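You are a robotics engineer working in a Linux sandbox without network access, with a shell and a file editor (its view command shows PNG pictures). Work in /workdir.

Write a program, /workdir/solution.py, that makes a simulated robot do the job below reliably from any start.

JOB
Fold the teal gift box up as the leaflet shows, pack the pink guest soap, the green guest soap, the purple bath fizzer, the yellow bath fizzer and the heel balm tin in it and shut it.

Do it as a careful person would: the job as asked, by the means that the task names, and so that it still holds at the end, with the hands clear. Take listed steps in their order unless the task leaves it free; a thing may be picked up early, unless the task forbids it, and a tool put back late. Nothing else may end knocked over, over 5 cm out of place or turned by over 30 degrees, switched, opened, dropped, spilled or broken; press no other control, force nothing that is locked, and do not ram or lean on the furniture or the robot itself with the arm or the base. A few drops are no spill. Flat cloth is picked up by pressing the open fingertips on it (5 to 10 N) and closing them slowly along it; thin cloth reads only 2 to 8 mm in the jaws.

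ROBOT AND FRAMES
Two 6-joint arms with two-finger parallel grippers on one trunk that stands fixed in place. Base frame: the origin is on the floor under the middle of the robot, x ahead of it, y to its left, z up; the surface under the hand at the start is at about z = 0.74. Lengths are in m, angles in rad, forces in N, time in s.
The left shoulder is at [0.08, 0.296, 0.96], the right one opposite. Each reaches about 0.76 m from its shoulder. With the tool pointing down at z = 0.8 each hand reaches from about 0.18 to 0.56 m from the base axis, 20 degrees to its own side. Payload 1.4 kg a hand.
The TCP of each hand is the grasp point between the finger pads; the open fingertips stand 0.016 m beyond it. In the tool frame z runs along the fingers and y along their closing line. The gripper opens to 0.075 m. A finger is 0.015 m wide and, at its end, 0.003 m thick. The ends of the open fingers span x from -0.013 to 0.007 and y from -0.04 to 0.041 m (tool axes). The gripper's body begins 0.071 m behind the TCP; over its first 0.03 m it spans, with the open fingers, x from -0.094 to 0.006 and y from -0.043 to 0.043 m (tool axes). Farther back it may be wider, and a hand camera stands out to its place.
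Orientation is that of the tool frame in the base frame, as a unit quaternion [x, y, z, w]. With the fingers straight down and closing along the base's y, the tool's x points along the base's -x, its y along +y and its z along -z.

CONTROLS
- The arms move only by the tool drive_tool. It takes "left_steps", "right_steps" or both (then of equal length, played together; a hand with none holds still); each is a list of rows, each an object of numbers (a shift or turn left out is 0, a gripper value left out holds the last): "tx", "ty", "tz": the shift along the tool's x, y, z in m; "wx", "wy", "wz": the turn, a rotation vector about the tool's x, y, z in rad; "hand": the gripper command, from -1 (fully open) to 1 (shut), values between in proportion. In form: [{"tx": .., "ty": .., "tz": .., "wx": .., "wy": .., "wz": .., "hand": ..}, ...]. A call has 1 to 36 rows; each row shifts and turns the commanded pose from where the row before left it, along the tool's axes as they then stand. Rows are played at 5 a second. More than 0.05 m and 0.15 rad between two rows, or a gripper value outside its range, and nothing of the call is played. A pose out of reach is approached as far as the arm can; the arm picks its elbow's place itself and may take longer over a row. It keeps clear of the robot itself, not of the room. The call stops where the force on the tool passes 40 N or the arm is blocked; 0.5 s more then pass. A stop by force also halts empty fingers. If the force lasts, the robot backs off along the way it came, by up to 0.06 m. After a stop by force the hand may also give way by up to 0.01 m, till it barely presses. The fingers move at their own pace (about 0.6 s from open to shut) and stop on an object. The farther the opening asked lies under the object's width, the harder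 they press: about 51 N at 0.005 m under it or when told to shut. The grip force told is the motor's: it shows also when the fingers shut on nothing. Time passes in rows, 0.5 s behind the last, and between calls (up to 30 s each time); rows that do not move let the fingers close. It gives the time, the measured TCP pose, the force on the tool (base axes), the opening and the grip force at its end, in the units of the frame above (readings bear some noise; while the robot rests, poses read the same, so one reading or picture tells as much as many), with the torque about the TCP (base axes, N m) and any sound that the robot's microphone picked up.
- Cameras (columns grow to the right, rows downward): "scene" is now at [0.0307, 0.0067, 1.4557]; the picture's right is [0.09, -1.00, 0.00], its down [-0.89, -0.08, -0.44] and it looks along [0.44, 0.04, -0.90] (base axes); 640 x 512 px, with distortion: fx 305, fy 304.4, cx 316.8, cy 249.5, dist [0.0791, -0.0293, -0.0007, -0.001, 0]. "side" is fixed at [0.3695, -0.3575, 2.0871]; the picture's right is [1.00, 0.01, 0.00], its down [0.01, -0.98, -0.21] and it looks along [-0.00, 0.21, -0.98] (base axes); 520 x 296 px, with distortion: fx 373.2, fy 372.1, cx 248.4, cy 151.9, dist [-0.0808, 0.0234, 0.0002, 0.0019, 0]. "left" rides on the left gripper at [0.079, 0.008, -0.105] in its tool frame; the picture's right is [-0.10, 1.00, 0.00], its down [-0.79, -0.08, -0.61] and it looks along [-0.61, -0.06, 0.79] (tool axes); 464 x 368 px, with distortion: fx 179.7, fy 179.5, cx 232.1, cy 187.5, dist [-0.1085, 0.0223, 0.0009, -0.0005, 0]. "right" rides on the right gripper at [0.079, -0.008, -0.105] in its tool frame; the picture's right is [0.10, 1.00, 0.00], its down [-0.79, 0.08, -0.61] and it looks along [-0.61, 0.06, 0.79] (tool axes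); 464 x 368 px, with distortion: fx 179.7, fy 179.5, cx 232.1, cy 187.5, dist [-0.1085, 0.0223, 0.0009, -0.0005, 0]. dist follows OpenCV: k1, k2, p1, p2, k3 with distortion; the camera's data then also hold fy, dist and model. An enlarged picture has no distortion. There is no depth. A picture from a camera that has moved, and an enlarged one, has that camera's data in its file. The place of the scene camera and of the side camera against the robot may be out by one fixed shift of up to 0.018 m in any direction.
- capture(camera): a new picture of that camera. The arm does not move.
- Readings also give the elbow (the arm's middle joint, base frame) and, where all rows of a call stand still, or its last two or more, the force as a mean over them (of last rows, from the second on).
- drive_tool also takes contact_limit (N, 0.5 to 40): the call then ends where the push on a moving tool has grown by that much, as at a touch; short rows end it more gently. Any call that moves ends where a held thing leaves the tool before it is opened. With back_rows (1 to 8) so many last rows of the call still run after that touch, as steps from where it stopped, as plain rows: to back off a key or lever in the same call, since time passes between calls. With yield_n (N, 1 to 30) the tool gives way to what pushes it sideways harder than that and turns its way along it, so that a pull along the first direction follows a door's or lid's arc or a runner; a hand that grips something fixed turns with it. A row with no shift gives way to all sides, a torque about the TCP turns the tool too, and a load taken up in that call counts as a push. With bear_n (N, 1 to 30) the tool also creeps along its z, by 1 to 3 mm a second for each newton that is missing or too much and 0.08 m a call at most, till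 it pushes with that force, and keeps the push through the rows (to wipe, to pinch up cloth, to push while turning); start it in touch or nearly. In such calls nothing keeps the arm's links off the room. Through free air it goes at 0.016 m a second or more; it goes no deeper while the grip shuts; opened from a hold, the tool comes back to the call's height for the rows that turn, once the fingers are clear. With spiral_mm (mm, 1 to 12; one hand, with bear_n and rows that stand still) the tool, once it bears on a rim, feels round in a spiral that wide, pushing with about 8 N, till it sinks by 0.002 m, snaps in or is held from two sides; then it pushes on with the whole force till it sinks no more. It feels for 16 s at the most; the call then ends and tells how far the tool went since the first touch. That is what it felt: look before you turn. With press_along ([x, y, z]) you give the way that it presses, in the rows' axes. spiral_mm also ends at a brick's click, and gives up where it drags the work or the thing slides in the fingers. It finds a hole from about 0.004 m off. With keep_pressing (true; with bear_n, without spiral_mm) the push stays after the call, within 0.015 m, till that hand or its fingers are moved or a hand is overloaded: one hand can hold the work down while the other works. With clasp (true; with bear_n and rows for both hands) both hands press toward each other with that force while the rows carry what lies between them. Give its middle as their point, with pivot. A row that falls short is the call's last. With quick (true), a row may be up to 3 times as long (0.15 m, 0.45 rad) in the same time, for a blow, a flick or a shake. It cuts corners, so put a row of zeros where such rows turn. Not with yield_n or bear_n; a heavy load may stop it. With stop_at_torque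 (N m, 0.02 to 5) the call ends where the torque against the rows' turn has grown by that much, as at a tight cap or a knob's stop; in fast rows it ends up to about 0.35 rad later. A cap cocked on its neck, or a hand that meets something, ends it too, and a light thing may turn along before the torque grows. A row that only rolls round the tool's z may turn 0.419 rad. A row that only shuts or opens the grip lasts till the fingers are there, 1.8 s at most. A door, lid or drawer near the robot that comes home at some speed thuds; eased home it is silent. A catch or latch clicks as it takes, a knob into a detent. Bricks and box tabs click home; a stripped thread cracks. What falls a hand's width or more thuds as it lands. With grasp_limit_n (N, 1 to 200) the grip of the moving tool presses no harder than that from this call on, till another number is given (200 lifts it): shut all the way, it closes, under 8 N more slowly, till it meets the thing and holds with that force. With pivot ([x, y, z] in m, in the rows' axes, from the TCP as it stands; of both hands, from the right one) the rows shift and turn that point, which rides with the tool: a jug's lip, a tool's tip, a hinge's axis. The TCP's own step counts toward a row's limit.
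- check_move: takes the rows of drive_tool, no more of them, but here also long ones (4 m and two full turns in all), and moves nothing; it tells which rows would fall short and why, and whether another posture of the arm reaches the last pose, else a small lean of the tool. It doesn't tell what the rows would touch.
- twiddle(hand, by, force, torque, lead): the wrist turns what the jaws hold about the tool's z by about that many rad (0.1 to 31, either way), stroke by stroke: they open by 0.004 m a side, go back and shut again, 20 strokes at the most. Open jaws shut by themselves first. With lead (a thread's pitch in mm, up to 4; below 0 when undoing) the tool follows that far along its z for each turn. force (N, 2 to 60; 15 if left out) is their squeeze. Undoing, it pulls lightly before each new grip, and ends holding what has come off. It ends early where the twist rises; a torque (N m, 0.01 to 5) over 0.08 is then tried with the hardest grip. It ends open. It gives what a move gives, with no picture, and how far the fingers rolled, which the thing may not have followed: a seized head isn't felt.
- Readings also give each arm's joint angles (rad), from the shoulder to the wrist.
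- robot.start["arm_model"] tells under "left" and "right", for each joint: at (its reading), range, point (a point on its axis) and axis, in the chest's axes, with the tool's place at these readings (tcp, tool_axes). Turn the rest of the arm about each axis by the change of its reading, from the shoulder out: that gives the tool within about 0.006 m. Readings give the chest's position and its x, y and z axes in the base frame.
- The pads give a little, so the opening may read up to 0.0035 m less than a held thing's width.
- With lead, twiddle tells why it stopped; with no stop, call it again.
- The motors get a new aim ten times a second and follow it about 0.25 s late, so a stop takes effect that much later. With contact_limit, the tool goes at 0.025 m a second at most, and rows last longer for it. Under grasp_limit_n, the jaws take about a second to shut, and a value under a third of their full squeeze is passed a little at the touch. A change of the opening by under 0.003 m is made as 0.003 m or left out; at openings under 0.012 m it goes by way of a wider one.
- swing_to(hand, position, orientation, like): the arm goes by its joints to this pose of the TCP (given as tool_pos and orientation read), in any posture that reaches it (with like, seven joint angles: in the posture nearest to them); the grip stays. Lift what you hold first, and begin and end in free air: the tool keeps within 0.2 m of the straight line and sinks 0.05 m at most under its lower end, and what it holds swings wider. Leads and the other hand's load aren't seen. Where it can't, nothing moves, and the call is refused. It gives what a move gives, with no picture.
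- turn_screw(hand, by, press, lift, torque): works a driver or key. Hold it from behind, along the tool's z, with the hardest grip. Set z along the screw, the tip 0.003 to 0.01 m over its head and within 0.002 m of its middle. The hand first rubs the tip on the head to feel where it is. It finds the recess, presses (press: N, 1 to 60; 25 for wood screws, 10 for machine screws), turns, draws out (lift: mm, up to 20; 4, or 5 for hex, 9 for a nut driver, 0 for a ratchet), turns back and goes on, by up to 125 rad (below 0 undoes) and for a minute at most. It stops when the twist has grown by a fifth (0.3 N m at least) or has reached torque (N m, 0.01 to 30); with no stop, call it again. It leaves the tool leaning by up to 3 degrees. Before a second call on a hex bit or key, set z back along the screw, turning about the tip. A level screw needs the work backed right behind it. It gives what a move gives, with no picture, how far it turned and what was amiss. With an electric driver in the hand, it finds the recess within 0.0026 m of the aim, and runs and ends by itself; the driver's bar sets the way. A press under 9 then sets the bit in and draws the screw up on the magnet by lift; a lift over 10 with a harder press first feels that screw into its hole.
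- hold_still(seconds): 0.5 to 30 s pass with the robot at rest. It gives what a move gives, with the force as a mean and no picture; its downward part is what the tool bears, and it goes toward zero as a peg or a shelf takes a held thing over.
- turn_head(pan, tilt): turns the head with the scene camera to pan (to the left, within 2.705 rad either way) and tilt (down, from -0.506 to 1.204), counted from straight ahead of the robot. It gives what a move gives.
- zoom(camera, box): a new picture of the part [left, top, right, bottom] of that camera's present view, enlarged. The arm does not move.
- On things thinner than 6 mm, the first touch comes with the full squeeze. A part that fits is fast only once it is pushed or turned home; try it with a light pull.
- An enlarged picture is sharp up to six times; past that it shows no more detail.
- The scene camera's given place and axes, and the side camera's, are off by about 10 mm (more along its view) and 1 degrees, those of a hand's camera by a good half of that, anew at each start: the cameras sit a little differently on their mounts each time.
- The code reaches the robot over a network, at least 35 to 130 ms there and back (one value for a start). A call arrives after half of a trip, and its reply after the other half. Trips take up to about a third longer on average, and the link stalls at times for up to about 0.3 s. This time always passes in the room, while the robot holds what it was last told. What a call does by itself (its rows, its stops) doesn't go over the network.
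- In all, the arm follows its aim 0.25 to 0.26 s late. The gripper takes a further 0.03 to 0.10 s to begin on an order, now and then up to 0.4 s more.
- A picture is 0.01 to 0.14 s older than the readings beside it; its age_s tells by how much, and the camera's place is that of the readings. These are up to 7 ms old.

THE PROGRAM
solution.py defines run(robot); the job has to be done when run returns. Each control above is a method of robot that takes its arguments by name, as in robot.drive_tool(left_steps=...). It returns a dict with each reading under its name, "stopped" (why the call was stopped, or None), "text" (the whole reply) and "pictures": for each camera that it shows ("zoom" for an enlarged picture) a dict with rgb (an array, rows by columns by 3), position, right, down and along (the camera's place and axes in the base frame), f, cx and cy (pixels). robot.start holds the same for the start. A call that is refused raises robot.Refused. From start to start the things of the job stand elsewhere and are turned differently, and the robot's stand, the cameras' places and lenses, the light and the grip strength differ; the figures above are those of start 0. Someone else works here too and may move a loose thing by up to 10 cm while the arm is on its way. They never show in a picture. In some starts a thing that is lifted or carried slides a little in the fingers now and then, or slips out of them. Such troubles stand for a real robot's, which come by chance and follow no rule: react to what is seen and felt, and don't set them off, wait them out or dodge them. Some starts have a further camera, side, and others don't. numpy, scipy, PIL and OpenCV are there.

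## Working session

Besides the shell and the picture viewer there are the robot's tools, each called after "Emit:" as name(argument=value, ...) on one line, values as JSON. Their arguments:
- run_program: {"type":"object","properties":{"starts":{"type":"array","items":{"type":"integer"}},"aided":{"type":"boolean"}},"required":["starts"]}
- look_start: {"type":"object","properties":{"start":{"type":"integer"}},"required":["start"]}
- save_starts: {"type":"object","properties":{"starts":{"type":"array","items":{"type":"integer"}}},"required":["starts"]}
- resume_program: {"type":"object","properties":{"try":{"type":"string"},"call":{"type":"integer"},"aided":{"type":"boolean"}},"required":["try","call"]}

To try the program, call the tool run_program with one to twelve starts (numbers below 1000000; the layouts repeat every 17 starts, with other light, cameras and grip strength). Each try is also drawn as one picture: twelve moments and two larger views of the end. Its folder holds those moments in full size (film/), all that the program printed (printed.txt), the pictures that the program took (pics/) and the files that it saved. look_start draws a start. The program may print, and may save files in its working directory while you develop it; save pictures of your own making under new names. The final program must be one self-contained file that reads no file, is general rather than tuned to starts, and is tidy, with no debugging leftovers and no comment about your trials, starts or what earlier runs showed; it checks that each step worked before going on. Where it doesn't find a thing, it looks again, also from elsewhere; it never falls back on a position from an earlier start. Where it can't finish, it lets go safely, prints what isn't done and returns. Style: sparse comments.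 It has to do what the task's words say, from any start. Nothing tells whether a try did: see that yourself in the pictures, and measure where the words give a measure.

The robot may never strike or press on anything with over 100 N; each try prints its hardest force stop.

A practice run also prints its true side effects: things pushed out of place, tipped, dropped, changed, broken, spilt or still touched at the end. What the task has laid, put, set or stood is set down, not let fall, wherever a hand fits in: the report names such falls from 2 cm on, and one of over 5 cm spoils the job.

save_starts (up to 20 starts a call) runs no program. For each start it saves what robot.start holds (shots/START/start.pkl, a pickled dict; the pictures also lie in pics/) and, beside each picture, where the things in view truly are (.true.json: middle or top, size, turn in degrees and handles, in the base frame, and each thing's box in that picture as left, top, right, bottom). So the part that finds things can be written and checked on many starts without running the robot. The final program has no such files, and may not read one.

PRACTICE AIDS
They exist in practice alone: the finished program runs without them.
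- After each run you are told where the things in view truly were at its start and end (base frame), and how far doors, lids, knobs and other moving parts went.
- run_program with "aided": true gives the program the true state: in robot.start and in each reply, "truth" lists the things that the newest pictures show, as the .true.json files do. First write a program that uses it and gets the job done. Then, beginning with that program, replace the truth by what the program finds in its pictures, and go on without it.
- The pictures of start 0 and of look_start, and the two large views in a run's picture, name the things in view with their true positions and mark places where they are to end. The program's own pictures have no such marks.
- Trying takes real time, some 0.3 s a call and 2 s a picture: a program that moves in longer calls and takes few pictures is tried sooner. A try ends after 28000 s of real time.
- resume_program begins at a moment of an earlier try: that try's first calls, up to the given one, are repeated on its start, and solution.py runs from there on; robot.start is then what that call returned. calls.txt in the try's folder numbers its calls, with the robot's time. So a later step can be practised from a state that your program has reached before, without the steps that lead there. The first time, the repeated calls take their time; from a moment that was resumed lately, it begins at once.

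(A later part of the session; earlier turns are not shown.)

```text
truly, parts that move: teal gift box front wall turns from 90 (shut) to 0 (open) degrees: -0 at the start, -1 to 91.5 on the way, 89.4 at the end; teal gift box left front ear turns from 90 (shut) to 0 (open) degrees: -0 at the start, -10.9 to 149.2 on the way, 89.6 at the end; teal gift box left side turns from 90 (shut) to 0 (open) degrees: 0 at the start, 0 to 141.6 on the way, 90.5 at the end; teal gift box wall top turns from 90 (shut) to 0 (open) degrees: -0 at the start, -1.4 to 96.7 on the way, 91.7 at the end; teal gift box inner wall turns from 90 (shut) to 0 (open) degrees: -0 at the start, -0 to 106.3 on the way, 87.5 at the end; teal gift box left back ear turns from 90 (shut) to 0 (open) degrees: 0 at the start, -11.1 to 148.6 on the way, 89.5 at the end; teal gift box back wall turns from 90 (shut) to 0 (open) degrees: -0 at the start, -0.5 to 90.5 on the way, 87.7 at the end; teal gift box right front ear turns from 90 (shut) to 0 (open) degrees: -0 at the start, -5 to 150.4 on the way, 89.6 at the end
1@62 2@63 3@180 4@237 5@257 6@291 7@442 8@469 9@553 10@601 11@603

start 329: the program ran to its end; ended at 1188 s after 617 calls; force stops 0; side effects: none; picture: runs/105_start329/film.png
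truly, at the start (base frame, m): teal gift box middle [0.485, -0.113, 0.741], turned -159.0 degrees; pink guest soap middle [0.41, 0.22, 0.753], turned -87.0 degrees; teal gift box inside top [0.486, -0.114, 0.743], turned -159.0 degrees; green guest soap middle [0.492, 0.138, 0.753], turned -87.0 degrees; purple bath fizzer middle [0.41, 0.138, 0.753], turned -90.0 degrees; yellow bath fizzer middle [0.492, 0.22, 0.753], turned -90.0 degrees; heel balm tin middle [0.572, 0.18, 0.753], turned -90.0 degrees; teal gift box right front ear middle [0.337, -0.055, 0.741], turned to -0.0 degrees (shut 90.0, open 0.0); teal gift box right side middle [0.376, -0.155, 0.741], turned to 0.0 degrees (shut 90.0, open 0.0); teal gift box wall top middle [0.436, 0.014, 0.741], turned to -0.0 degrees (shut 90.0, open 0.0); teal gift box inner wall middle [0.425, 0.04, 0.741], turned to -0.0 degrees (shut 90.0, open 0.0); teal gift box front wall middle [0.446, -0.013, 0.741], turned to -0.0 degrees (shut 90.0, open 0.0); teal gift box right back ear middle [0.415, -0.255, 0.741], turned to 0.0 degrees (shut 90.0, open 0.0); teal gift box left front ear middle [0.555, 0.03, 0.741], turned to -0.0 degrees (shut 90.0, open 0.0); teal gift box back wall middle [0.524, -0.213, 0.741], turned to -0.0 degrees (shut 90.0, open 0.0); soap tray middle [0.49, 0.18, 0.745], turned -90.0 degrees
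truly, at the end (base frame, m): teal gift box middle [0.398, -0.08, 0.741], turned 180.0 degrees; pink guest soap middle [0.361, -0.051, 0.752], turned -90.0 degrees; teal gift box inside top [0.398, -0.082, 0.743], turned 180.0 degrees; green guest soap middle [0.431, -0.051, 0.752], turned -90.0 degrees; purple bath fizzer middle [0.397, -0.115, 0.752], turned -88.0 degrees; yellow bath fizzer middle [0.351, -0.106, 0.752], turned -88.0 degrees; heel balm tin middle [0.446, -0.104, 0.752], turned -88.0 degrees; soap tray middle [0.491, 0.183, 0.745], turned -89.0 degrees; teal gift box wall top middle [0.398, -0.002, 0.792], turned to 91.9 degrees (shut 90.0, open 0.0); teal gift box right front ear middle [0.335, -0.002, 0.767], turned to 89.6 degrees (shut 90.0, open 0.0); teal gift box front wall middle [0.398, 0.001, 0.767], turned to 89.5 degrees (shut 90.0, open 0.0); teal gift box inner wall middle [0.398, -0.006, 0.767], turned to 87.3 degrees (shut 90.0, open 0.0); teal gift box lid flap middle [0.398, -0.01, 0.765], turned to 85.0 degrees (shut 90.0, open 0.0); teal gift box left front ear middle [0.459, -0.002, 0.767], turned to 89.6 degrees (shut 90.0, open 0.0)
truly, parts that move: teal gift box right front ear turns from 90 (shut) to 0 (open) degrees: -0 at the start, -6.7 to 148.8 on the way, 89.6 at the end; teal gift box right side turns from 90 (shut) to 0 (open) degrees: 0 at the start, 0 to 139.3 on the way, 89.8 at the end; teal gift box wall top turns from 90 (shut) to 0 (open) degrees: -0 at the start, -0.4 to 96.9 on the way, 91.9 at the end; teal gift box inner wall turns from 90 (shut) to 0 (open) degrees: -0 at the start, -0 to 107.5 on the way, 87.3 at the end; teal gift box front wall turns from 90 (shut) to 0 (open) degrees: -0 at the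 start, -0.1 to 91.6 on the way, 89.5 at the end; teal gift box right back ear turns from 90 (shut) to 0 (open) degrees: 0 at the start, -6.8 to 146.2 on the way, 89.5 at the end; teal gift box left front ear turns from 90 (shut) to 0 (open) degrees: -0 at the start, -11.4 to 150.4 on the way, 89.6 at the end; teal gift box back wall turns from 90 (shut) to 0 (open) degrees: -0 at the start, -0.2 to 90.5 on the way, 87.7 at the end
1@62 2@63 3@190 4@237 5@262 6@295 7@424 8@449 9@569 10@615 11@617

start 330: the program ran to its end; ended at 1122 s after 590 calls; force stops 1, the hardest at 40 N; side effects: none; picture: runs/105_start330/film.png
truly, at the start (base frame, m): teal gift box middle [0.474, -0.176, 0.741], turned -172.0 degrees; pink guest soap middle [0.41, 0.22, 0.753], turned -87.0 degrees; teal gift box inside top [0.474, -0.177, 0.743], turned -172.0 degrees; green guest soap middle [0.492, 0.138, 0.753], turned -87.0 degrees; purple bath fizzer middle [0.41, 0.138, 0.753], turned -90.0 degrees; yellow bath fizzer middle [0.492, 0.22, 0.753], turned -90.0 degrees; heel balm tin middle [0.572, 0.18, 0.753], turned -90.0 degrees; teal gift box right front ear middle [0.342, -0.087, 0.741], turned to -0.0 degrees (shut 90.0, open 0.0); soap tray middle [0.49, 0.18, 0.745], turned -90.0 degrees; teal gift box right side middle [0.358, -0.193, 0.741], turned to 0.0 degrees (shut 90.0, open 0.0); teal gift box inner wall middle [0.449, -0.013, 0.741], turned to -0.0 degrees (shut 90.0, open 0.0); teal gift box wall top middle [0.454, -0.041, 0.741], turned to -0.0 degrees (shut 90.0, open 0.0); teal gift box front wall middle [0.458, -0.069, 0.741], turned to -0.0 degrees (shut 90.0, open 0.0); teal gift box right back ear middle [0.374, -0.298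, 0.741], turned to 0.0 degrees (shut 90.0, open 0.0); teal gift box left front ear middle [0.574, -0.052, 0.741], turned to -0.0 degrees (shut 90.0, open 0.0); teal gift box back wall middle [0.49, -0.282, 0.741], turned to -0.0 degrees (shut 90.0, open 0.0)
truly, at the end (base frame, m): teal gift box middle [0.395, -0.09, 0.741], turned -179.0 degrees; pink guest soap middle [0.359, -0.062, 0.752], turned -88.0 degrees; teal gift box inside top [0.395, -0.091, 0.743], turned -179.0 degrees; green guest soap middle [0.429, -0.061, 0.752], turned -87.0 degrees; purple bath fizzer middle [0.397, -0.125, 0.752], turned -89.0 degrees; yellow bath fizzer middle [0.347, -0.117, 0.752], turned -89.0 degrees; heel balm tin middle [0.443, -0.112, 0.752], turned -89.0 degrees; soap tray middle [0.49, 0.18, 0.745], turned -90.0 degrees; teal gift box wall top middle [0.394, -0.011, 0.792], turned to 92.4 degrees (shut 90.0, open 0.0); teal gift box right front ear middle [0.332, -0.012, 0.767], turned to 89.6 degrees (shut 90.0, open 0.0); teal gift box front wall middle [0.394, -0.008, 0.767], turned to 89.4 degrees (shut 90.0, open 0.0); teal gift box inner wall middle [0.394, -0.015, 0.767], turned to 86.8 degrees (shut 90.0, open 0.0); teal gift box lid flap middle [0.394, -0.019, 0.765], turned to 85.0 degrees (shut 90.0, open 0.0); teal gift box left front ear middle [0.456, -0.01, 0.767], turned to 89.6 degrees (shut 90.0, open 0.0); teal gift box right back ear middle [0.333, -0.169, 0.767], turned to 89.5 degrees (shut 90.0, open 0.0)
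truly, parts that move: teal gift box right front ear turns from 90 (shut) to 0 (open) degrees: -0 at the start, -1.9 to 149.8 on the way, 89.6 at the end; teal gift box right side turns from 90 (shut) to 0 (open) degrees: 0 at the start, 0 to 135.9 on the way, 89.7 at the end; teal gift box inner wall turns from 90 (shut) to 0 (open) degrees: -0 at the start, -0 to 108.4 on the way, 86.8 at the end; teal gift box wall top turns from 90 (shut) to 0 (open) degrees: -0 at the start, -1.5 to 97.8 on the way, 92.4 at the end; teal gift box front wall turns from 90 (shut) to 0 (open) degrees: -0 at the start, -0.6 to 91.2 on the way, 89.4 at the end; teal gift box right back ear turns from 90 (shut) to 0 (open) degrees: 0 at the start, -1.9 to 148.8 on the way, 89.5 at the end; teal gift box left front ear turns from 90 (shut) to 0 (open) degrees: -0 at the start, -16 to 150.9 on the way, 89.6 at the end; teal gift box back wall turns from 90 (shut) to 0 (open) degrees: -0 at the start, -0.4 to 90.5 on the way, 87.7 at the end
1@62 2@63 3@187 4@238 5@258 6@291 7@427 8@454 9@540 10@588 11@590

start 332: the program ran to its end; ended at 1066 s after 550 calls; force stops 0; side effects: none; picture: runs/105_start332/film.png
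truly, at the start (base frame, m): teal gift box middle [0.463, -0.099, 0.741], turned -150.0 degrees; pink guest soap middle [0.41, 0.27, 0.753], turned -87.0 degrees; teal gift box inside top [0.464, -0.1, 0.743], turned -150.0 degrees; green guest soap middle [0.492, 0.188, 0.753], turned -87.0 degrees; purple bath fizzer middle [0.41, 0.188, 0.753], turned -90.0 degrees; yellow bath fizzer middle [0.492, 0.27, 0.753], turned -90.0 degrees; heel balm tin middle [0.572, 0.23, 0.753], turned -90.0 degrees; teal gift box right front ear middle [0.308, -0.064, 0.741], turned to -0.0 degrees (shut 90.0, open 0.0); teal gift box inner wall middle [0.381, 0.044, 0.741], turned to -0.0 degrees (shut 90.0, open 0.0); teal gift box wall top middle [0.395, 0.019, 0.741], turned to -0.0 degrees (shut 90.0, open 0.0); teal gift box front wall middle [0.409, -0.006, 0.741], turned to -0.0 degrees (shut 90.0, open 0.0); teal gift box right side middle [0.361, -0.157, 0.741], turned to 0.0 degrees (shut 90.0, open 0.0); soap tray middle [0.49, 0.23, 0.745], turned -90.0 degrees; teal gift box left front ear middle [0.511, 0.053, 0.741], turned to -0.0 degrees (shut 90.0, open 0.0); teal gift box right back ear middle [0.415, -0.249, 0.741], turned to 0.0 degrees (shut 90.0, open 0.0); teal gift box left side middle [0.564, -0.04, 0.741], turned to 0.0 degrees (shut 90.0, open 0.0)
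truly, at the end (base frame, m): teal gift box middle [0.405, -0.081, 0.741], turned -179.0 degrees; pink guest soap middle [0.364, -0.054, 0.752], turned -89.0 degrees; teal gift box inside top [0.405, -0.082, 0.743], turned -179.0 degrees; green guest soap middle [0.435, -0.052, 0.752], turned -89.0 degrees; yellow bath fizzer middle [0.35, -0.104, 0.752], turned -88.0 degrees; heel balm tin middle [0.449, -0.103, 0.752], turned -88.0 degrees; soap tray middle [0.49, 0.23, 0.745], turned -90.0 degrees; teal gift box right front ear middle [0.341, -0.003, 0.767], turned to 89.6 degrees (shut 90.0, open 0.0); teal gift box wall top middle [0.404, -0.002, 0.792], turned to 90.6 degrees (shut 90.0, open 0.0); teal gift box front wall middle [0.404, 0.001, 0.767], turned to 89.4 degrees (shut 90.0, open 0.0); teal gift box inner wall middle [0.404, -0.006, 0.767], turned to 88.6 degrees (shut 90.0, open 0.0); teal gift box lid flap middle [0.404, -0.01, 0.765], turned to 85.1 degrees (shut 90.0, open 0.0); teal gift box left front ear middle [0.466, -0.002, 0.767], turned to 89.6 degrees (shut 90.0, open 0.0)
truly, parts that move: teal gift box right front ear turns from 90 (shut) to 0 (open) degrees: -0 at the start, -11.4 to 149.6 on the way, 89.6 at the end; teal gift box inner wall turns from 90 (shut) to 0 (open) degrees: -0 at the start, -0.1 to 109.9 on the way, 88.6 at the end; teal gift box wall top turns from 90 (shut) to 0 (open) degrees: -0 at the start, -0.3 to 92.6 on the way, 90.6 at the end; teal gift box front wall turns from 90 (shut) to 0 (open) degrees: -0 at the start, -0.2 to 91.7 on the way, 89.4 at the end; teal gift box right side turns from 90 (shut) to 0 (open) degrees: 0 at the start, 0 to 141.7 on the way, 89.5 at the end; teal gift box left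 front ear turns from 90 (shut) to 0 (open) degrees: -0 at the start, -8.7 to 148.8 on the way, 89.6 at the end; teal gift box right back ear turns from 90 (shut) to 0 (open) degrees: 0 at the start, -11.7 to 148.8 on the way, 89.4 at the end; teal gift box left side turns from 90 (shut) to 0 (open) degrees: 0 at the start, 0 to 140.4 on the way, 90.6 at the end
1@62 2@63 3@152 4@197 5@215 6@248 7@386 8@413 9@500 10@548 11@550

start 349: the program ran to its end; ended at 1141 s after 603 calls; force stops 0; side effects: none; picture: runs/105_start349/film.png
truly, at the start (base frame, m): teal gift box middle [0.463, -0.099, 0.741], turned -150.0 degrees; pink guest soap middle [0.41, 0.27, 0.753], turned -87.0 degrees; teal gift box inside top [0.464, -0.1, 0.743], turned -150.0 degrees; green guest soap middle [0.492, 0.188, 0.753], turned -87.0 degrees; purple bath fizzer middle [0.41, 0.188, 0.753], turned -90.0 degrees; yellow bath fizzer middle [0.492, 0.27, 0.753], turned -90.0 degrees; heel balm tin middle [0.572, 0.23, 0.753], turned -90.0 degrees; teal gift box right front ear middle [0.308, -0.064, 0.741], turned to -0.0 degrees (shut 90.0, open 0.0); teal gift box right side middle [0.361, -0.157, 0.741], turned to 0.0 degrees (shut 90.0, open 0.0); teal gift box front wall middle [0.409, -0.006, 0.741], turned to -0.0 degrees (shut 90.0, open 0.0); teal gift box wall top middle [0.395, 0.019, 0.741], turned to -0.0 degrees (shut 90.0, open 0.0); teal gift box inner wall middle [0.381, 0.044, 0.741], turned to -0.0 degrees (shut 90.0, open 0.0); teal gift box right back ear middle [0.415, -0.249, 0.741], turned to 0.0 degrees (shut 90.0, open 0.0); soap tray middle [0.49, 0.23, 0.745], turned -90.0 degrees; teal gift box left front ear middle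 [0.511, 0.053, 0.741], turned to -0.0 degrees (shut 90.0, open 0.0); teal gift box back wall middle [0.517, -0.191, 0.741], turned to -0.0 degrees (shut 90.0, open 0.0)
truly, at the end (base frame, m): teal gift box middle [0.403, -0.08, 0.741], turned -180.0 degrees; pink guest soap middle [0.365, -0.054, 0.752], turned -90.0 degrees; teal gift box inside top [0.403, -0.082, 0.743], turned -180.0 degrees; green guest soap middle [0.436, -0.053, 0.752], turned -89.0 degrees; purple bath fizzer middle [0.401, -0.115, 0.752], turned -88.0 degrees; yellow bath fizzer middle [0.352, -0.106, 0.752], turned -89.0 degrees; heel balm tin middle [0.449, -0.104, 0.752], turned -86.0 degrees; soap tray middle [0.49, 0.23, 0.745], turned -90.0 degrees; teal gift box wall top middle [0.403, -0.002, 0.792], turned to 91.9 degrees (shut 90.0, open 0.0); teal gift box right front ear middle [0.341, -0.002, 0.767], turned to 89.6 degrees (shut 90.0, open 0.0); teal gift box front wall middle [0.403, 0.002, 0.767], turned to 89.5 degrees (shut 90.0, open 0.0); teal gift box inner wall middle [0.403, -0.005, 0.767], turned to 87.3 degrees (shut 90.0, open 0.0); teal gift box lid flap middle [0.403, -0.01, 0.765], turned to 85.2 degrees (shut 90.0, open 0.0); teal gift box left front ear middle [0.465, -0.002, 0.767], turned to 89.6 degrees (shut 90.0, open 0.0)
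truly, parts that move: teal gift box right front ear turns from 90 (shut) to 0 (open) degrees: -0 at the start, -5.1 to 149 on the way, 89.6 at the end; teal gift box right side turns from 90 (shut) to 0 (open) degrees: 0 at the start, 0 to 138.3 on the way, 89.6 at the end; teal gift box front wall turns from 90 (shut) to 0 (open) degrees: -0 at the start, -1.6 to 91.5 on the way, 89.5 at the end; teal gift box wall top turns from 90 (shut) to 0 (open) degrees: -0 at the start, -3.2 to 94.1 on the way, 91.9 at the end; teal gift box inner wall turns from 90 (shut) to 0 (open) degrees: -0 at the start, -0 to 109.3 on the way, 87.3 at the end; teal gift box right back ear turns from 90 (shut) to 0 (open) degrees: 0 at the start, -5.2 to 150 on the way, 89.5 at the end; teal gift box left front ear turns from 90 (shut) to 0 (open) degrees: -0 at the start, -19.6 to 148.9 on the way, 89.6 at the end; teal gift box back wall turns from 90 (shut) to 0 (open) degrees: -0 at the start, -0.2 to 90.5 on the way, 87.8 at the end
1@62 2@63 3@159 4@213 5@232 6@266 7@426 8@453 9@555 10@601 11@603

start 335: the program ran to its end; ended at 1121 s after 588 calls; force stops 0; side effects: none; picture: runs/105_start335/film.png
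truly, at the start (base frame, m): teal gift box middle [0.471, -0.276, 0.741], turned 179.0 degrees; pink guest soap middle [0.41, 0.12, 0.753], turned -87.0 degrees; teal gift box inside top [0.471, -0.278, 0.743], turned 179.0 degrees; green guest soap middle [0.492, 0.038, 0.753], turned -87.0 degrees; purple bath fizzer middle [0.41, 0.038, 0.753], turned -90.0 degrees; yellow bath fizzer middle [0.492, 0.12, 0.753], turned -90.0 degrees; heel balm tin middle [0.572, 0.08, 0.753], turned -90.0 degrees; teal gift box right front ear middle [0.356, -0.167, 0.741], turned to -0.0 degrees (shut 90.0, open 0.0); teal gift box right side middle [0.354, -0.275, 0.741], turned to 0.0 degrees (shut 90.0, open 0.0); teal gift box wall top middle [0.473, -0.14, 0.741], turned to -0.0 degrees (shut 90.0, open 0.0); teal gift box front wall middle [0.473, -0.169, 0.741], turned to -0.0 degrees (shut 90.0, open 0.0); teal gift box inner wall middle [0.474, -0.112, 0.741], turned to -0.0 degrees (shut 90.0, open 0.0); teal gift box right back ear middle [0.352, -0.381, 0.741], turned to 0.0 degrees (shut 90.0, open 0.0); teal gift box back wall middle [0.469, -0.384, 0.741], turned to -0.0 degrees (shut 90.0, open 0.0); teal gift box left front ear middle [0.59, -0.171, 0.741], turned to -0.0 degrees (shut 90.0, open 0.0); soap tray middle [0.49, 0.08, 0.745], turned -90.0 degrees
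truly, at the end (base frame, m): teal gift box middle [0.397, -0.086, 0.741], turned -179.0 degrees; pink guest soap middle [0.359, -0.061, 0.752], turned -89.0 degrees; green guest soap middle [0.428, -0.059, 0.752], turned -89.0 degrees; purple bath fizzer middle [0.394, -0.123, 0.752], turned -88.0 degrees; yellow bath fizzer middle [0.342, -0.113, 0.752], turned -89.0 degrees; heel balm tin middle [0.443, -0.111, 0.752], turned -89.0 degrees; soap tray middle [0.486, 0.098, 0.745], turned -90.0 degrees; teal gift box wall top middle [0.396, -0.008, 0.792], turned to 91.9 degrees (shut 90.0, open 0.0); teal gift box right front ear middle [0.334, -0.009, 0.767], turned to 89.6 degrees (shut 90.0, open 0.0); teal gift box front wall middle [0.396, -0.004, 0.767], turned to 89.4 degrees (shut 90.0, open 0.0); teal gift box inner wall middle [0.396, -0.011, 0.767], turned to 87.3 degrees (shut 90.0, open 0.0); teal gift box lid flap middle [0.396, -0.016, 0.765], turned to 85.6 degrees (shut 90.0, open 0.0); teal gift box right back ear middle [0.335, -0.165, 0.767], turned to 89.5 degrees (shut 90.0, open 0.0); teal gift box left front ear middle [0.458, -0.007, 0.767], turned to 89.6 degrees (shut 90.0, open 0.0); teal gift box back wall middle [0.398, -0.169, 0.767], turned to 88.3 degrees (shut 90.0, open 0.0)
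truly, parts that move: teal gift box right front ear turns from 90 (shut) to 0 (open) degrees: -0 at the start, -7.8 to 150.1 on the way, 89.6 at the end; teal gift box right side turns from 90 (shut) to 0 (open) degrees: 0 at the start, 0 to 140 on the way, 89.6 at the end; teal gift box wall top turns from 90 (shut) to 0 (open) degrees: -0 at the start, -0.4 to 96.5 on the way, 91.9 at the end; teal gift box front wall turns from 90 (shut) to 0 (open) degrees: -0 at the start, -0.1 to 91.6 on the way, 89.4 at the end; teal gift box inner wall turns from 90 (shut) to 0 (open) degrees: -0 at the start, -0 to 108.6 on the way, 87.3 at the end; teal gift box right back ear turns from 90 (shut) to 0 (open) degrees: 0 at the start, -8 to 148.9 on the way, 89.5 at the end; teal gift box back wall turns from 90 (shut) to 0 (open) degrees: -0 at the start, -0.2 to 90.5 on the way, 88.3 at the end; teal gift box left front ear turns from 90 (shut) to 0 (open) degrees: -0 at the start, -14.2 to 149.9 on the way, 89.6 at the end
1@62 2@69 3@168 4@213 5@232 6@268 7@419 8@446 9@537 10@586 11@588

start 333: the program ran to its end; ended at 1160 s after 602 calls; force stops 1, the hardest at 45 N; side effects: none; picture: runs/105_start333/film.png
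truly, at the start (base frame, m): teal gift box middle [0.466, -0.238, 0.741], turned -172.0 degrees; pink guest soap middle [0.394, 0.106, 0.753], turned -85.0 degrees; teal gift box inside top [0.466, -0.24, 0.743], turned -172.0 degrees; green guest soap middle [0.479, 0.027, 0.753], turned -85.0 degrees; purple bath fizzer middle [0.397, 0.024, 0.753], turned -88.0 degrees; yellow bath fizzer middle [0.475, 0.109, 0.753], turned -88.0 degrees; heel balm tin middle [0.557, 0.072, 0.753], turned -88.0 degrees; teal gift box right side middle [0.35, -0.254, 0.741], turned to 0.0 degrees (shut 90.0, open 0.0); teal gift box right front ear middle [0.335, -0.148, 0.741], turned to -0.0 degrees (shut 90.0, open 0.0); teal gift box front wall middle [0.451, -0.132, 0.741], turned to -0.0 degrees (shut 90.0, open 0.0); teal gift box right back ear middle [0.365, -0.36, 0.741], turned to 0.0 degrees (shut 90.0, open 0.0); teal gift box wall top middle [0.447, -0.103, 0.741], turned to -0.0 degrees (shut 90.0, open 0.0); teal gift box inner wall middle [0.443, -0.075, 0.741], turned to -0.0 degrees (shut 90.0, open 0.0); teal gift box back wall middle [0.481, -0.344, 0.741], turned to -0.0 degrees (shut 90.0, open 0.0); teal gift box left side middle [0.582, -0.221, 0.741], turned to 0.0 degrees (shut 90.0, open 0.0); teal gift box left front ear middle [0.567, -0.115, 0.741], turned to -0.0 degrees (shut 90.0, open 0.0)
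truly, at the end (base frame, m): teal gift box middle [0.398, -0.093, 0.741], turned -179.0 degrees; pink guest soap middle [0.36, -0.066, 0.752], turned -89.0 degrees; teal gift box inside top [0.398, -0.095, 0.743], turned -179.0 degrees; green guest soap middle [0.429, -0.066, 0.752], turned -90.0 degrees; purple bath fizzer middle [0.396, -0.128, 0.752], turned -86.0 degrees; yellow bath fizzer middle [0.346, -0.118, 0.752], turned -87.0 degrees; heel balm tin middle [0.445, -0.117, 0.752], turned -87.0 degrees; soap tray middle [0.466, 0.094, 0.745], turned -88.0 degrees; teal gift box wall top middle [0.397, -0.015, 0.792], turned to 91.5 degrees (shut 90.0, open 0.0); teal gift box right front ear middle [0.335, -0.015, 0.767], turned to 89.6 degrees (shut 90.0, open 0.0); teal gift box front wall middle [0.397, -0.011, 0.767], turned to 89.4 degrees (shut 90.0, open 0.0); teal gift box inner wall middle [0.397, -0.018, 0.767], turned to 87.7 degrees (shut 90.0, open 0.0); teal gift box lid flap middle [0.397, -0.023, 0.765], turned to 85.0 degrees (shut 90.0, open 0.0); teal gift box left front ear middle [0.459, -0.014, 0.767], turned to 89.6 degrees (shut 90.0, open 0.0); yellow t-shirt middle [0.709, 0.299, 0.782], its own corners (two of the hem, then the upper outer ends) [[0.709, 0.373, 0.745], [0.723, 0.3, 0.745], [0.616, 0.246, 0.745], [0.794, 0.349, 0.745]], the middle of its top edge [0.7, 0.22, 0.751], 19% lying open; small washing basket middle [0.71, 0.3, 0.782], turned 180.0 degrees
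truly, parts that move: teal gift box right side turns from 90 (shut) to 0 (open) degrees: 0 at the start, 0 to 138.9 on the way, 89.7 at the end; teal gift box right front ear turns from 90 (shut) to 0 (open) degrees: -0 at the start, -6.1 to 148.5 on the way, 89.6 at the end; teal gift box front wall turns from 90 (shut) to 0 (open) degrees: -0 at the start, -1 to 91.5 on the way, 89.4 at the end; teal gift box right back ear turns from 90 (shut) to 0 (open) degrees: 0 at the start, -6.3 to 148.3 on the way, 89.5 at the end; teal gift box wall top turns from 90 (shut) to 0 (open) degrees: -0 at the start, -1.4 to 95.8 on the way, 91.5 at the end; teal gift box inner wall turns from 90 (shut) to 0 (open) degrees: -0 at the start, -0.1 to 107.5 on the way, 87.7 at the end; teal gift box back wall turns from 90 (shut) to 0 (open) degrees: -0 at the start, -0.5 to 90.5 on the way, 87.7 at the end; teal gift box left side turns from 90 (shut) to 0 (open) degrees: 0 at the start, 0 to 142.7 on the way, 90.7 at the end
1@62 2@69 3@155 4@230 5@258 6@292 7@444 8@469 9@551 10@600 11@602

start 339: the program ran to its end; ended at 1138 s after 599 calls; force stops 0; side effects: none; picture: runs/105_start339/film.png
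truly, at the start (base frame, m): teal gift box middle [0.395, -0.282, 0.741], turned 162.0 degrees; pink guest soap middle [0.309, 0.174, 0.753], turned -89.0 degrees; teal gift box inside top [0.395, -0.284, 0.743], turned 162.0 degrees; green guest soap middle [0.388, 0.089, 0.753], turned -89.0 degrees; purple bath fizzer middle [0.306, 0.093, 0.753], turned -92.0 degrees; yellow bath fizzer middle [0.391, 0.171, 0.753], turned -92.0 degrees; heel balm tin middle [0.469, 0.128, 0.753], turned -92.0 degrees; soap tray middle [0.388, 0.131, 0.745], turned -92.0 degrees; teal gift box right front ear middle [0.316, -0.144, 0.741], turned to -0.0 degrees (shut 90.0, open 0.0); teal gift box right side middle [0.284, -0.247, 0.741], turned to 0.0 degrees (shut 90.0, open 0.0); teal gift box front wall middle [0.428, -0.18, 0.741], turned to -0.0 degrees (shut 90.0, open 0.0); teal gift box wall top middle [0.437, -0.152, 0.741], turned to -0.0 degrees (shut 90.0, open 0.0); teal gift box inner wall middle [0.445, -0.125, 0.741], turned to -0.0 degrees (shut 90.0, open 0.0); teal gift box right back ear middle [0.251, -0.348, 0.741], turned to 0.0 degrees (shut 90.0, open 0.0); teal gift box back wall middle [0.363, -0.384, 0.741], turned to -0.0 degrees (shut 90.0, open 0.0); teal gift box left front ear middle [0.539, -0.215, 0.741], turned to -0.0 degrees (shut 90.0, open 0.0)
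truly, at the end (base frame, m): teal gift box middle [0.401, -0.088, 0.741], turned -180.0 degrees; pink guest soap middle [0.364, -0.062, 0.752], turned -89.0 degrees; teal gift box inside top [0.401, -0.09, 0.743], turned -180.0 degrees; green guest soap middle [0.435, -0.059, 0.752], turned -89.0 degrees; purple bath fizzer middle [0.399, -0.125, 0.752], turned -89.0 degrees; yellow bath fizzer middle [0.349, -0.114, 0.752], turned -91.0 degrees; heel balm tin middle [0.447, -0.113, 0.752], turned -92.0 degrees; soap tray middle [0.388, 0.131, 0.745], turned -92.0 degrees; yellow t-shirt middle [0.659, 0.349, 0.782], its own corners (two of the hem, then the upper outer ends) [[0.659, 0.423, 0.745], [0.673, 0.35, 0.745], [0.566, 0.296, 0.745], [0.744, 0.399, 0.745]], the middle of its top edge [0.65, 0.27, 0.751], 19% lying open; small washing basket middle [0.66, 0.35, 0.782], turned 180.0 degrees; teal gift box right front ear middle [0.338, -0.01, 0.767], turned to 89.6 degrees (shut 90.0, open 0.0); teal gift box wall top middle [0.401, -0.01, 0.792], turned to 91.4 degrees (shut 90.0, open 0.0); teal gift box front wall middle [0.401, -0.006, 0.767], turned to 89.4 degrees (shut 90.0, open 0.0); teal gift box inner wall middle [0.401, -0.014, 0.767], turned to 87.8 degrees (shut 90.0, open 0.0); teal gift box lid flap middle [0.401, -0.018, 0.765], turned to 85.8 degrees (shut 90.0, open 0.0); teal gift box left front ear middle [0.463, -0.01, 0.767], turned to 89.6 degrees (shut 90.0, open 0.0)
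truly, parts that move: teal gift box right front ear turns from 90 (shut) to 0 (open) degrees: -0 at the start, -5.8 to 150 on the way, 89.6 at the end; teal gift box right side turns from 90 (shut) to 0 (open) degrees: 0 at the start, 0 to 138.6 on the way, 89.6 at the end; teal gift box front wall turns from 90 (shut) to 0 (open) degrees: -0 at the start, -0.9 to 91.4 on the way, 89.4 at the end; teal gift box wall top turns from 90 (shut) to 0 (open) degrees: -0 at the start, -1.4 to 96.1 on the way, 91.4 at the end; teal gift box inner wall turns from 90 (shut) to 0 (open) degrees: -0 at the start, -0 to 108.1 on the way, 87.8 at the end; teal gift box right back ear turns from 90 (shut) to 0 (open) degrees: 0 at the start, -6 to 148.3 on the way, 89.5 at the end; teal gift box back wall turns from 90 (shut) to 0 (open) degrees: -0 at the start, -1 to 90.5 on the way, 88.4 at the end; teal gift box left front ear turns from 90 (shut) to 0 (open) degrees: -0 at the start, -11.4 to 149.3 on the way, 89.6 at the end
1@62 2@63 3@170 4@221 5@240 6@275 7@439 8@466 9@549 10@597 11@599

start 341: the program ran to its end; ended at 1081 s after 557 calls; force stops 0; side effects: none; picture: runs/105_start341/film.png
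truly, at the start (base frame, m): teal gift box middle [0.427, -0.32, 0.741], turned 178.0 degrees; pink guest soap middle [0.6, -0.019, 0.753], turned 95.0 degrees; teal gift box inside top [0.427, -0.322, 0.743], turned 178.0 degrees; green guest soap middle [0.516, 0.061, 0.753], turned 95.0 degrees; purple bath fizzer middle [0.598, 0.063, 0.753], turned 92.0 degrees; yellow bath fizzer middle [0.518, -0.021, 0.753], turned 92.0 degrees; heel balm tin middle [0.437, 0.017, 0.753], turned 92.0 degrees; teal gift box right side middle [0.31, -0.315, 0.741], turned to 0.0 degrees (shut 90.0, open 0.0); teal gift box right front ear middle [0.315, -0.208, 0.741], turned to -0.0 degrees (shut 90.0, open 0.0); teal gift box front wall middle [0.432, -0.213, 0.741], turned to -0.0 degrees (shut 90.0, open 0.0); teal gift box wall top middle [0.433, -0.184, 0.741], turned to -0.0 degrees (shut 90.0, open 0.0); teal gift box inner wall middle [0.434, -0.156, 0.741], turned to -0.0 degrees (shut 90.0, open 0.0); teal gift box right back ear middle [0.306, -0.422, 0.741], turned to 0.0 degrees (shut 90.0, open 0.0); teal gift box back wall middle [0.423, -0.427, 0.741], turned to -0.0 degrees (shut 90.0, open 0.0); soap tray middle [0.519, 0.019, 0.745], turned 92.0 degrees; teal gift box left side middle [0.544, -0.325, 0.741], turned to 0.0 degrees (shut 90.0, open 0.0)
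truly, at the end (base frame, m): teal gift box middle [0.401, -0.162, 0.741], turned -179.0 degrees; pink guest soap middle [0.361, -0.125, 0.752], turned 88.0 degrees; teal gift box inside top [0.401, -0.163, 0.743], turned -179.0 degrees; green guest soap middle [0.434, -0.125, 0.752], turned 95.0 degrees; purple bath fizzer middle [0.396, -0.202, 0.752], turned 91.0 degrees; yellow bath fizzer middle [0.349, -0.19, 0.752], turned 89.0 degrees; heel balm tin middle [0.454, -0.189, 0.752], turned 95.0 degrees; teal gift box right back ear middle [0.339, -0.241, 0.767], turned to 89.5 degrees (shut 90.0, open 0.0); teal gift box back wall middle [0.402, -0.244, 0.767], turned to 87.7 degrees (shut 90.0, open 0.0); teal gift box left back ear middle [0.465, -0.239, 0.767], turned to 89.5 degrees (shut 90.0, open 0.0); yellow t-shirt middle [0.711, 0.265, 0.782], its own corners (two of the hem, then the upper outer ends) [[0.716, 0.338, 0.745], [0.725, 0.264, 0.745], [0.613, 0.219, 0.745], [0.799, 0.307, 0.745]], the middle of its top edge [0.695, 0.186, 0.751], 19% lying open; teal gift box right lid wing middle [0.318, -0.168, 0.77], turned to 101.4 degrees (shut 90.0, open 0.0); teal gift box lid middle [0.401, -0.169, 0.789], turned to 94.7 degrees (shut 90.0, open 0.0); soap tray middle [0.516, 0.022, 0.745], turned 92.0 degrees; teal gift box right side middle [0.31, -0.163, 0.767], turned to 89.7 degrees (shut 90.0, open 0.0); small washing basket middle [0.711, 0.265, 0.782], turned 175.0 degrees
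truly, parts that move: teal gift box right side turns from 90 (shut) to 0 (open) degrees: 0 at the start, 0 to 141.8 on the way, 89.7 at the end; teal gift box right front ear turns from 90 (shut) to 0 (open) degrees: -0 at the start, -11.7 to 149.9 on the way, 89.6 at the end; teal gift box front wall turns from 90 (shut) to 0 (open) degrees: -0 at the start, -0.1 to 91.1 on the way, 89.4 at the end; teal gift box wall top turns from 90 (shut) to 0 (open) degrees: -0 at the start, -0.2 to 98.3 on the way, 91.3 at the end; teal gift box inner wall turns from 90 (shut) to 0 (open) degrees: -0 at the start, -0 to 109.6 on the way, 87.9 at the end; teal gift box right back ear turns from 90 (shut) to 0 (open) degrees: 0 at the start, -11.9 to 149 on the way, 89.5 at the end; teal gift box back wall turns from 90 (shut) to 0 (open) degrees: -0 at the start, -0.3 to 90.5 on the way, 87.7 at the end; teal gift box left side turns from 90 (shut) to 0 (open) degrees: 0 at the start, 0 to 145.5 on the way, 90.1 at the end
1@62 2@69 3@148 4@192 5@211 6@246 7@383 8@409 9@494 10@542 11@557

start 336: the program ran to its end; ended at 1178 s after 605 calls; force stops 1, the hardest at 42 N; side effects: none; picture: runs/105_start336/film.png
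truly, at the start (base frame, m): teal gift box middle [0.317, -0.194, 0.741], turned -158.0 degrees; pink guest soap middle [0.26, 0.17, 0.753], turned -87.0 degrees; teal gift box inside top [0.318, -0.196, 0.743], turned -158.0 degrees; green guest soap middle [0.342, 0.088, 0.753], turned -87.0 degrees; purple bath fizzer middle [0.26, 0.088, 0.753], turned -90.0 degrees; yellow bath fizzer middle [0.342, 0.17, 0.753], turned -90.0 degrees; heel balm tin middle [0.422, 0.13, 0.753], turned -90.0 degrees; soap tray middle [0.34, 0.13, 0.745], turned -90.0 degrees; teal gift box front wall middle [0.276, -0.095, 0.741], turned to -0.0 degrees (shut 90.0, open 0.0); teal gift box wall top middle [0.265, -0.068, 0.741], turned to -0.0 degrees (shut 90.0, open 0.0); teal gift box inner wall middle [0.255, -0.042, 0.741], turned to -0.0 degrees (shut 90.0, open 0.0); teal gift box left front ear middle [0.385, -0.05, 0.741], turned to -0.0 degrees (shut 90.0, open 0.0); teal gift box left side middle [0.425, -0.15, 0.741], turned to 0.0 degrees (shut 90.0, open 0.0); teal gift box right front ear middle [0.168, -0.139, 0.741], turned to -0.0 degrees (shut 90.0, open 0.0); teal gift box right side middle [0.209, -0.238, 0.741], turned to 0.0 degrees (shut 90.0, open 0.0); teal gift box back wall middle [0.358, -0.293, 0.741], turned to -0.0 degrees (shut 90.0, open 0.0)
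truly, at the end (base frame, m): teal gift box middle [0.403, -0.078, 0.741], turned -179.0 degrees; pink guest soap middle [0.37, -0.05, 0.752], turned -89.0 degrees; teal gift box inside top [0.403, -0.08, 0.743], turned -179.0 degrees; green guest soap middle [0.44, -0.049, 0.752], turned -89.0 degrees; purple bath fizzer middle [0.403, -0.116, 0.752], turned -62.0 degrees; yellow bath fizzer middle [0.354, -0.106, 0.752], turned -88.0 degrees; heel balm tin middle [0.455, -0.103, 0.752], turned -88.0 degrees; soap tray middle [0.34, 0.13, 0.745], turned -90.0 degrees; yellow t-shirt middle [0.609, 0.349, 0.782], its own corners (two of the hem, then the upper outer ends) [[0.609, 0.423, 0.745], [0.623, 0.35, 0.745], [0.516, 0.296, 0.745], [0.694, 0.399, 0.745]], the middle of its top edge [0.6, 0.27, 0.751], 19% lying open; small washing basket middle [0.61, 0.35, 0.782], turned 180.0 degrees; teal gift box wall top middle [0.402, 0.0, 0.793], turned to 90.5 degrees (shut 90.0, open 0.0); teal gift box front wall middle [0.402, 0.004, 0.767], turned to 89.4 degrees (shut 90.0, open 0.0); teal gift box inner wall middle [0.402, -0.003, 0.767], turned to 88.7 degrees (shut 90.0, open 0.0); teal gift box lid flap middle [0.402, -0.007, 0.765], turned to 86.3 degrees (shut 90.0, open 0.0)
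truly, parts that move: teal gift box front wall turns from 90 (shut) to 0 (open) degrees: -0 at the start, -1.8 to 91.7 on the way, 89.4 at the end; teal gift box wall top turns from 90 (shut) to 0 (open) degrees: -0 at the start, -3.7 to 95.7 on the way, 90.5 at the end; teal gift box inner wall turns from 90 (shut) to 0 (open) degrees: -0 at the start, -0 to 108.3 on the way, 88.7 at the end; teal gift box left front ear turns from 90 (shut) to 0 (open) degrees: -0 at the start, -14.4 to 149 on the way, 89.6 at the end; teal gift box left side turns from 90 (shut) to 0 (open) degrees: 0 at the start, 0 to 143.1 on the way, 90.9 at the end; teal gift box right front ear turns from 90 (shut) to 0 (open) degrees: -0 at the start, -9.3 to 149.9 on the way, 89.6 at the end; teal gift box right side turns from 90 (shut) to 0 (open) degrees: 0 at the start, 0 to 140.7 on the way, 89.5 at the end; teal gift box back wall turns from 90 (shut) to 0 (open) degrees: -0 at the start, -0.4 to 90.5 on the way, 88.8 at the end
1@62 2@63 3@168 4@233 5@254 6@289 7@440 8@464 9@556 10@603 11@605
```

```bash
cd /workdir; python sm.py 105; python ro.py 105 | cut -d'|' -f1,4- | cut -c1-8,34-190
```

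```text
105_start311 |y|LWWBsBsLWWB|Leeee|sC|RhK|LWWFsLWWBLWWs|UP!|kpkpkpkpkp|TD|xy| flapmax 110 lid ['94'] {'back': '89', 'lid': '94'} ['back87', 'lid96']
105_start325 ?||LWWsBBsLWB|Leeee|C|RhK|LWBsLWWBLWBs|UP!|?kp?kpkp?kp?kp?|TD|| flapmax 108 lid ['94'] {'back': '88', 'lid': '94'} ['back87', 'lid96']
105_start326 ||LW!WBsLWWBBsB|LWeeee|C|RhK|LWWBFsLWWBLWBs|UP!|kpkpkpkpkp|TD|| flapmax 104 lid ['95'] {'back': '88', 'lid': '95'} ['back88', 'lid96']
     #80 wedge r 4 (right hand): F at 43 
105_start329 ||LLWWLBsBsLWWB|Leeee|sC|RhK|LWBsLWWBLWBs!s|UP!|kpkpkp?kp?kp?|TD|| flapmax 104 lid ['94'] {'back': '87', 'lid': '94'} ['back87', 'lid96']
     #413 approach r 8 (right hand): the arm was blocked; the commanded pose is 
105_start330 ||LWW!BsBBsLWWB|LLeeee|C|RhK|LWBsLWWBFLWBs|UP!|kpkpkpkpkp|TD|| flapmax 105 lid ['93'] {'back': '89', 'lid': '93'} ['back87', 'lid96']
     #91 wedge r 4 (right hand): F at 40 
105_start332 ||LWWBsLWWB|Leeee|C|RhK|LWBsLWWBFLWWs|UP!|kpkpkpkpkp|TD|| flapmax 106 lid ['94'] {'back': '88', 'lid': '94'} ['back87', 'lid95']
105_start333 |y|LWBsBsLWW!|LWLBeeee|sC|RhK|LWWFsLWWBFLWBs|UP!|kpkpkpkpkp|TD|| flapmax 106 lid ['95'] {'back': '87', 'lid': '95'} ['back87', 'lid96']
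     #152 wedge r 16 (right hand): F at 45 
105_start335 |y|LWBsBsLWWB|Leeee|C|RhK|LWWBFsLWWBLWBs|UP!|kpkpkpkpkp|TD|| flapmax 114 lid ['94'] {'back': '89', 'lid': '94'} ['back87', 'lid96']
105_start336 ||LW!WBsLWWBBs|LWLeeee|C|RhK|LWWBsLWWBFLWBs|UP!|kpkpkp?kpkp|TD|| flapmax 106 lid ['94'] {'back': '89', 'lid': '94'} ['back89', 'lid96']
     #80 wedge r 5 (right hand): F at 42 
105_start339 ||LWWsLWWBBsB|LWeeee|C|RhK|LWWBFsLWWBFLWBs|UP!|kpkpkpkpkp|TD|| flapmax 111 lid ['94'] {'back': '87', 'lid': '94'} ['back87', 'lid96']
105_start341 |y|LWBsLWBB|Leeee|C|RhK|LWBsLWWBLWBFs|UP!|kpkpkpkpkp|TD|xy| flapmax 109 lid ['95'] {'back': '87', 'lid': '95'} ['back87', 'lid96']
105_start349 ||LWBsBsLWBB|LLeeee|C|RhK|LWWBFsLWWBFLWWs|UP!|kp!kpkpkpkpkp|TD|| flapmax 108 lid ['93'] {'back': '88', 'lid': '95'} ['back87', 'lid96']
105:311 |o85,36 F3,7 91/52/46 e98|o94,18 F-2,4 88/86/51 e89|o83,13 F1,4 89/96/63 e90
105:325 |o87,34 F2,7 91/59/42 e97|o98,14 F-3,3 88/97/48 e90|o84,14 F5,2 89/97/61 e90
105:326 |o84,34 F1,5 90/64/41 e95|o94,16 F-1,4 88/88/50 e89|o83,13 F1,3 89/97/62 e90
105:329 |o93,25 F-0,4 87/85/39 e89|o85,20 F2,4 89/97/58 e90
105:330 |o92,19 F1,2 88/88/44 e89|o85,16 F2,2 89/97/62 e90
105:332 |o93,20 F0,3 87/76/55 e89|o86,17 F1,3 89/92/65 e90
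105:333 |o91,18 F-2,2 87/84/49 e89|o85,15 F1,3 89/96/63 e90
105:335 |o85,35 F2,7 91/58/44 e98|o97,15 F-1,4 88/88/57 e90|o86,14 F3,2 89/96/62 e90
105:336 |o86,32 F1,4 90/55/51 e94|o99,11 F-3,3 88/93/58 e90|o84,15 F1,3 89/96/64 e90
105:339 |o89,24 F-0,2 87/78/45 e89|o85,18 F2,4 89/96/61 e90
105:341 |o92,23 F-2,2 88/94/35 e90|o83,23 F2,4 89/97/58 e90
105:349 |o92,24 F2,3 87/77/46 e89|o86,17 F2,3 89/92/64 e90
```

```bash
cd /workdir && cat build.sh && ./build.sh final && wc solution.py && awk 'length>120' solution.py | head && python -c "import solution" && grep -n "open(\|pickle\|imwrite\|truth" solution.py | head
```

```text
#!/bin/bash
# build.sh final | build.sh [RESUME|-] [LAST] [mainfile]
cd /workdir
if [ "$1" = final ]; then cat src/*.py > solution.py; else
R=None; [ -n "$1" ] && [ "$1" != - ] && R="'$1'"
(cat src/*.py dev/shim.py; echo "RESUME=$R; LAST=${2:-None}; MAIN=None"; [ -n "$3" ] && cat $3) > solution.py; fi
python -m py_compile solution.py
 1759 10209 84278 solution.py
```

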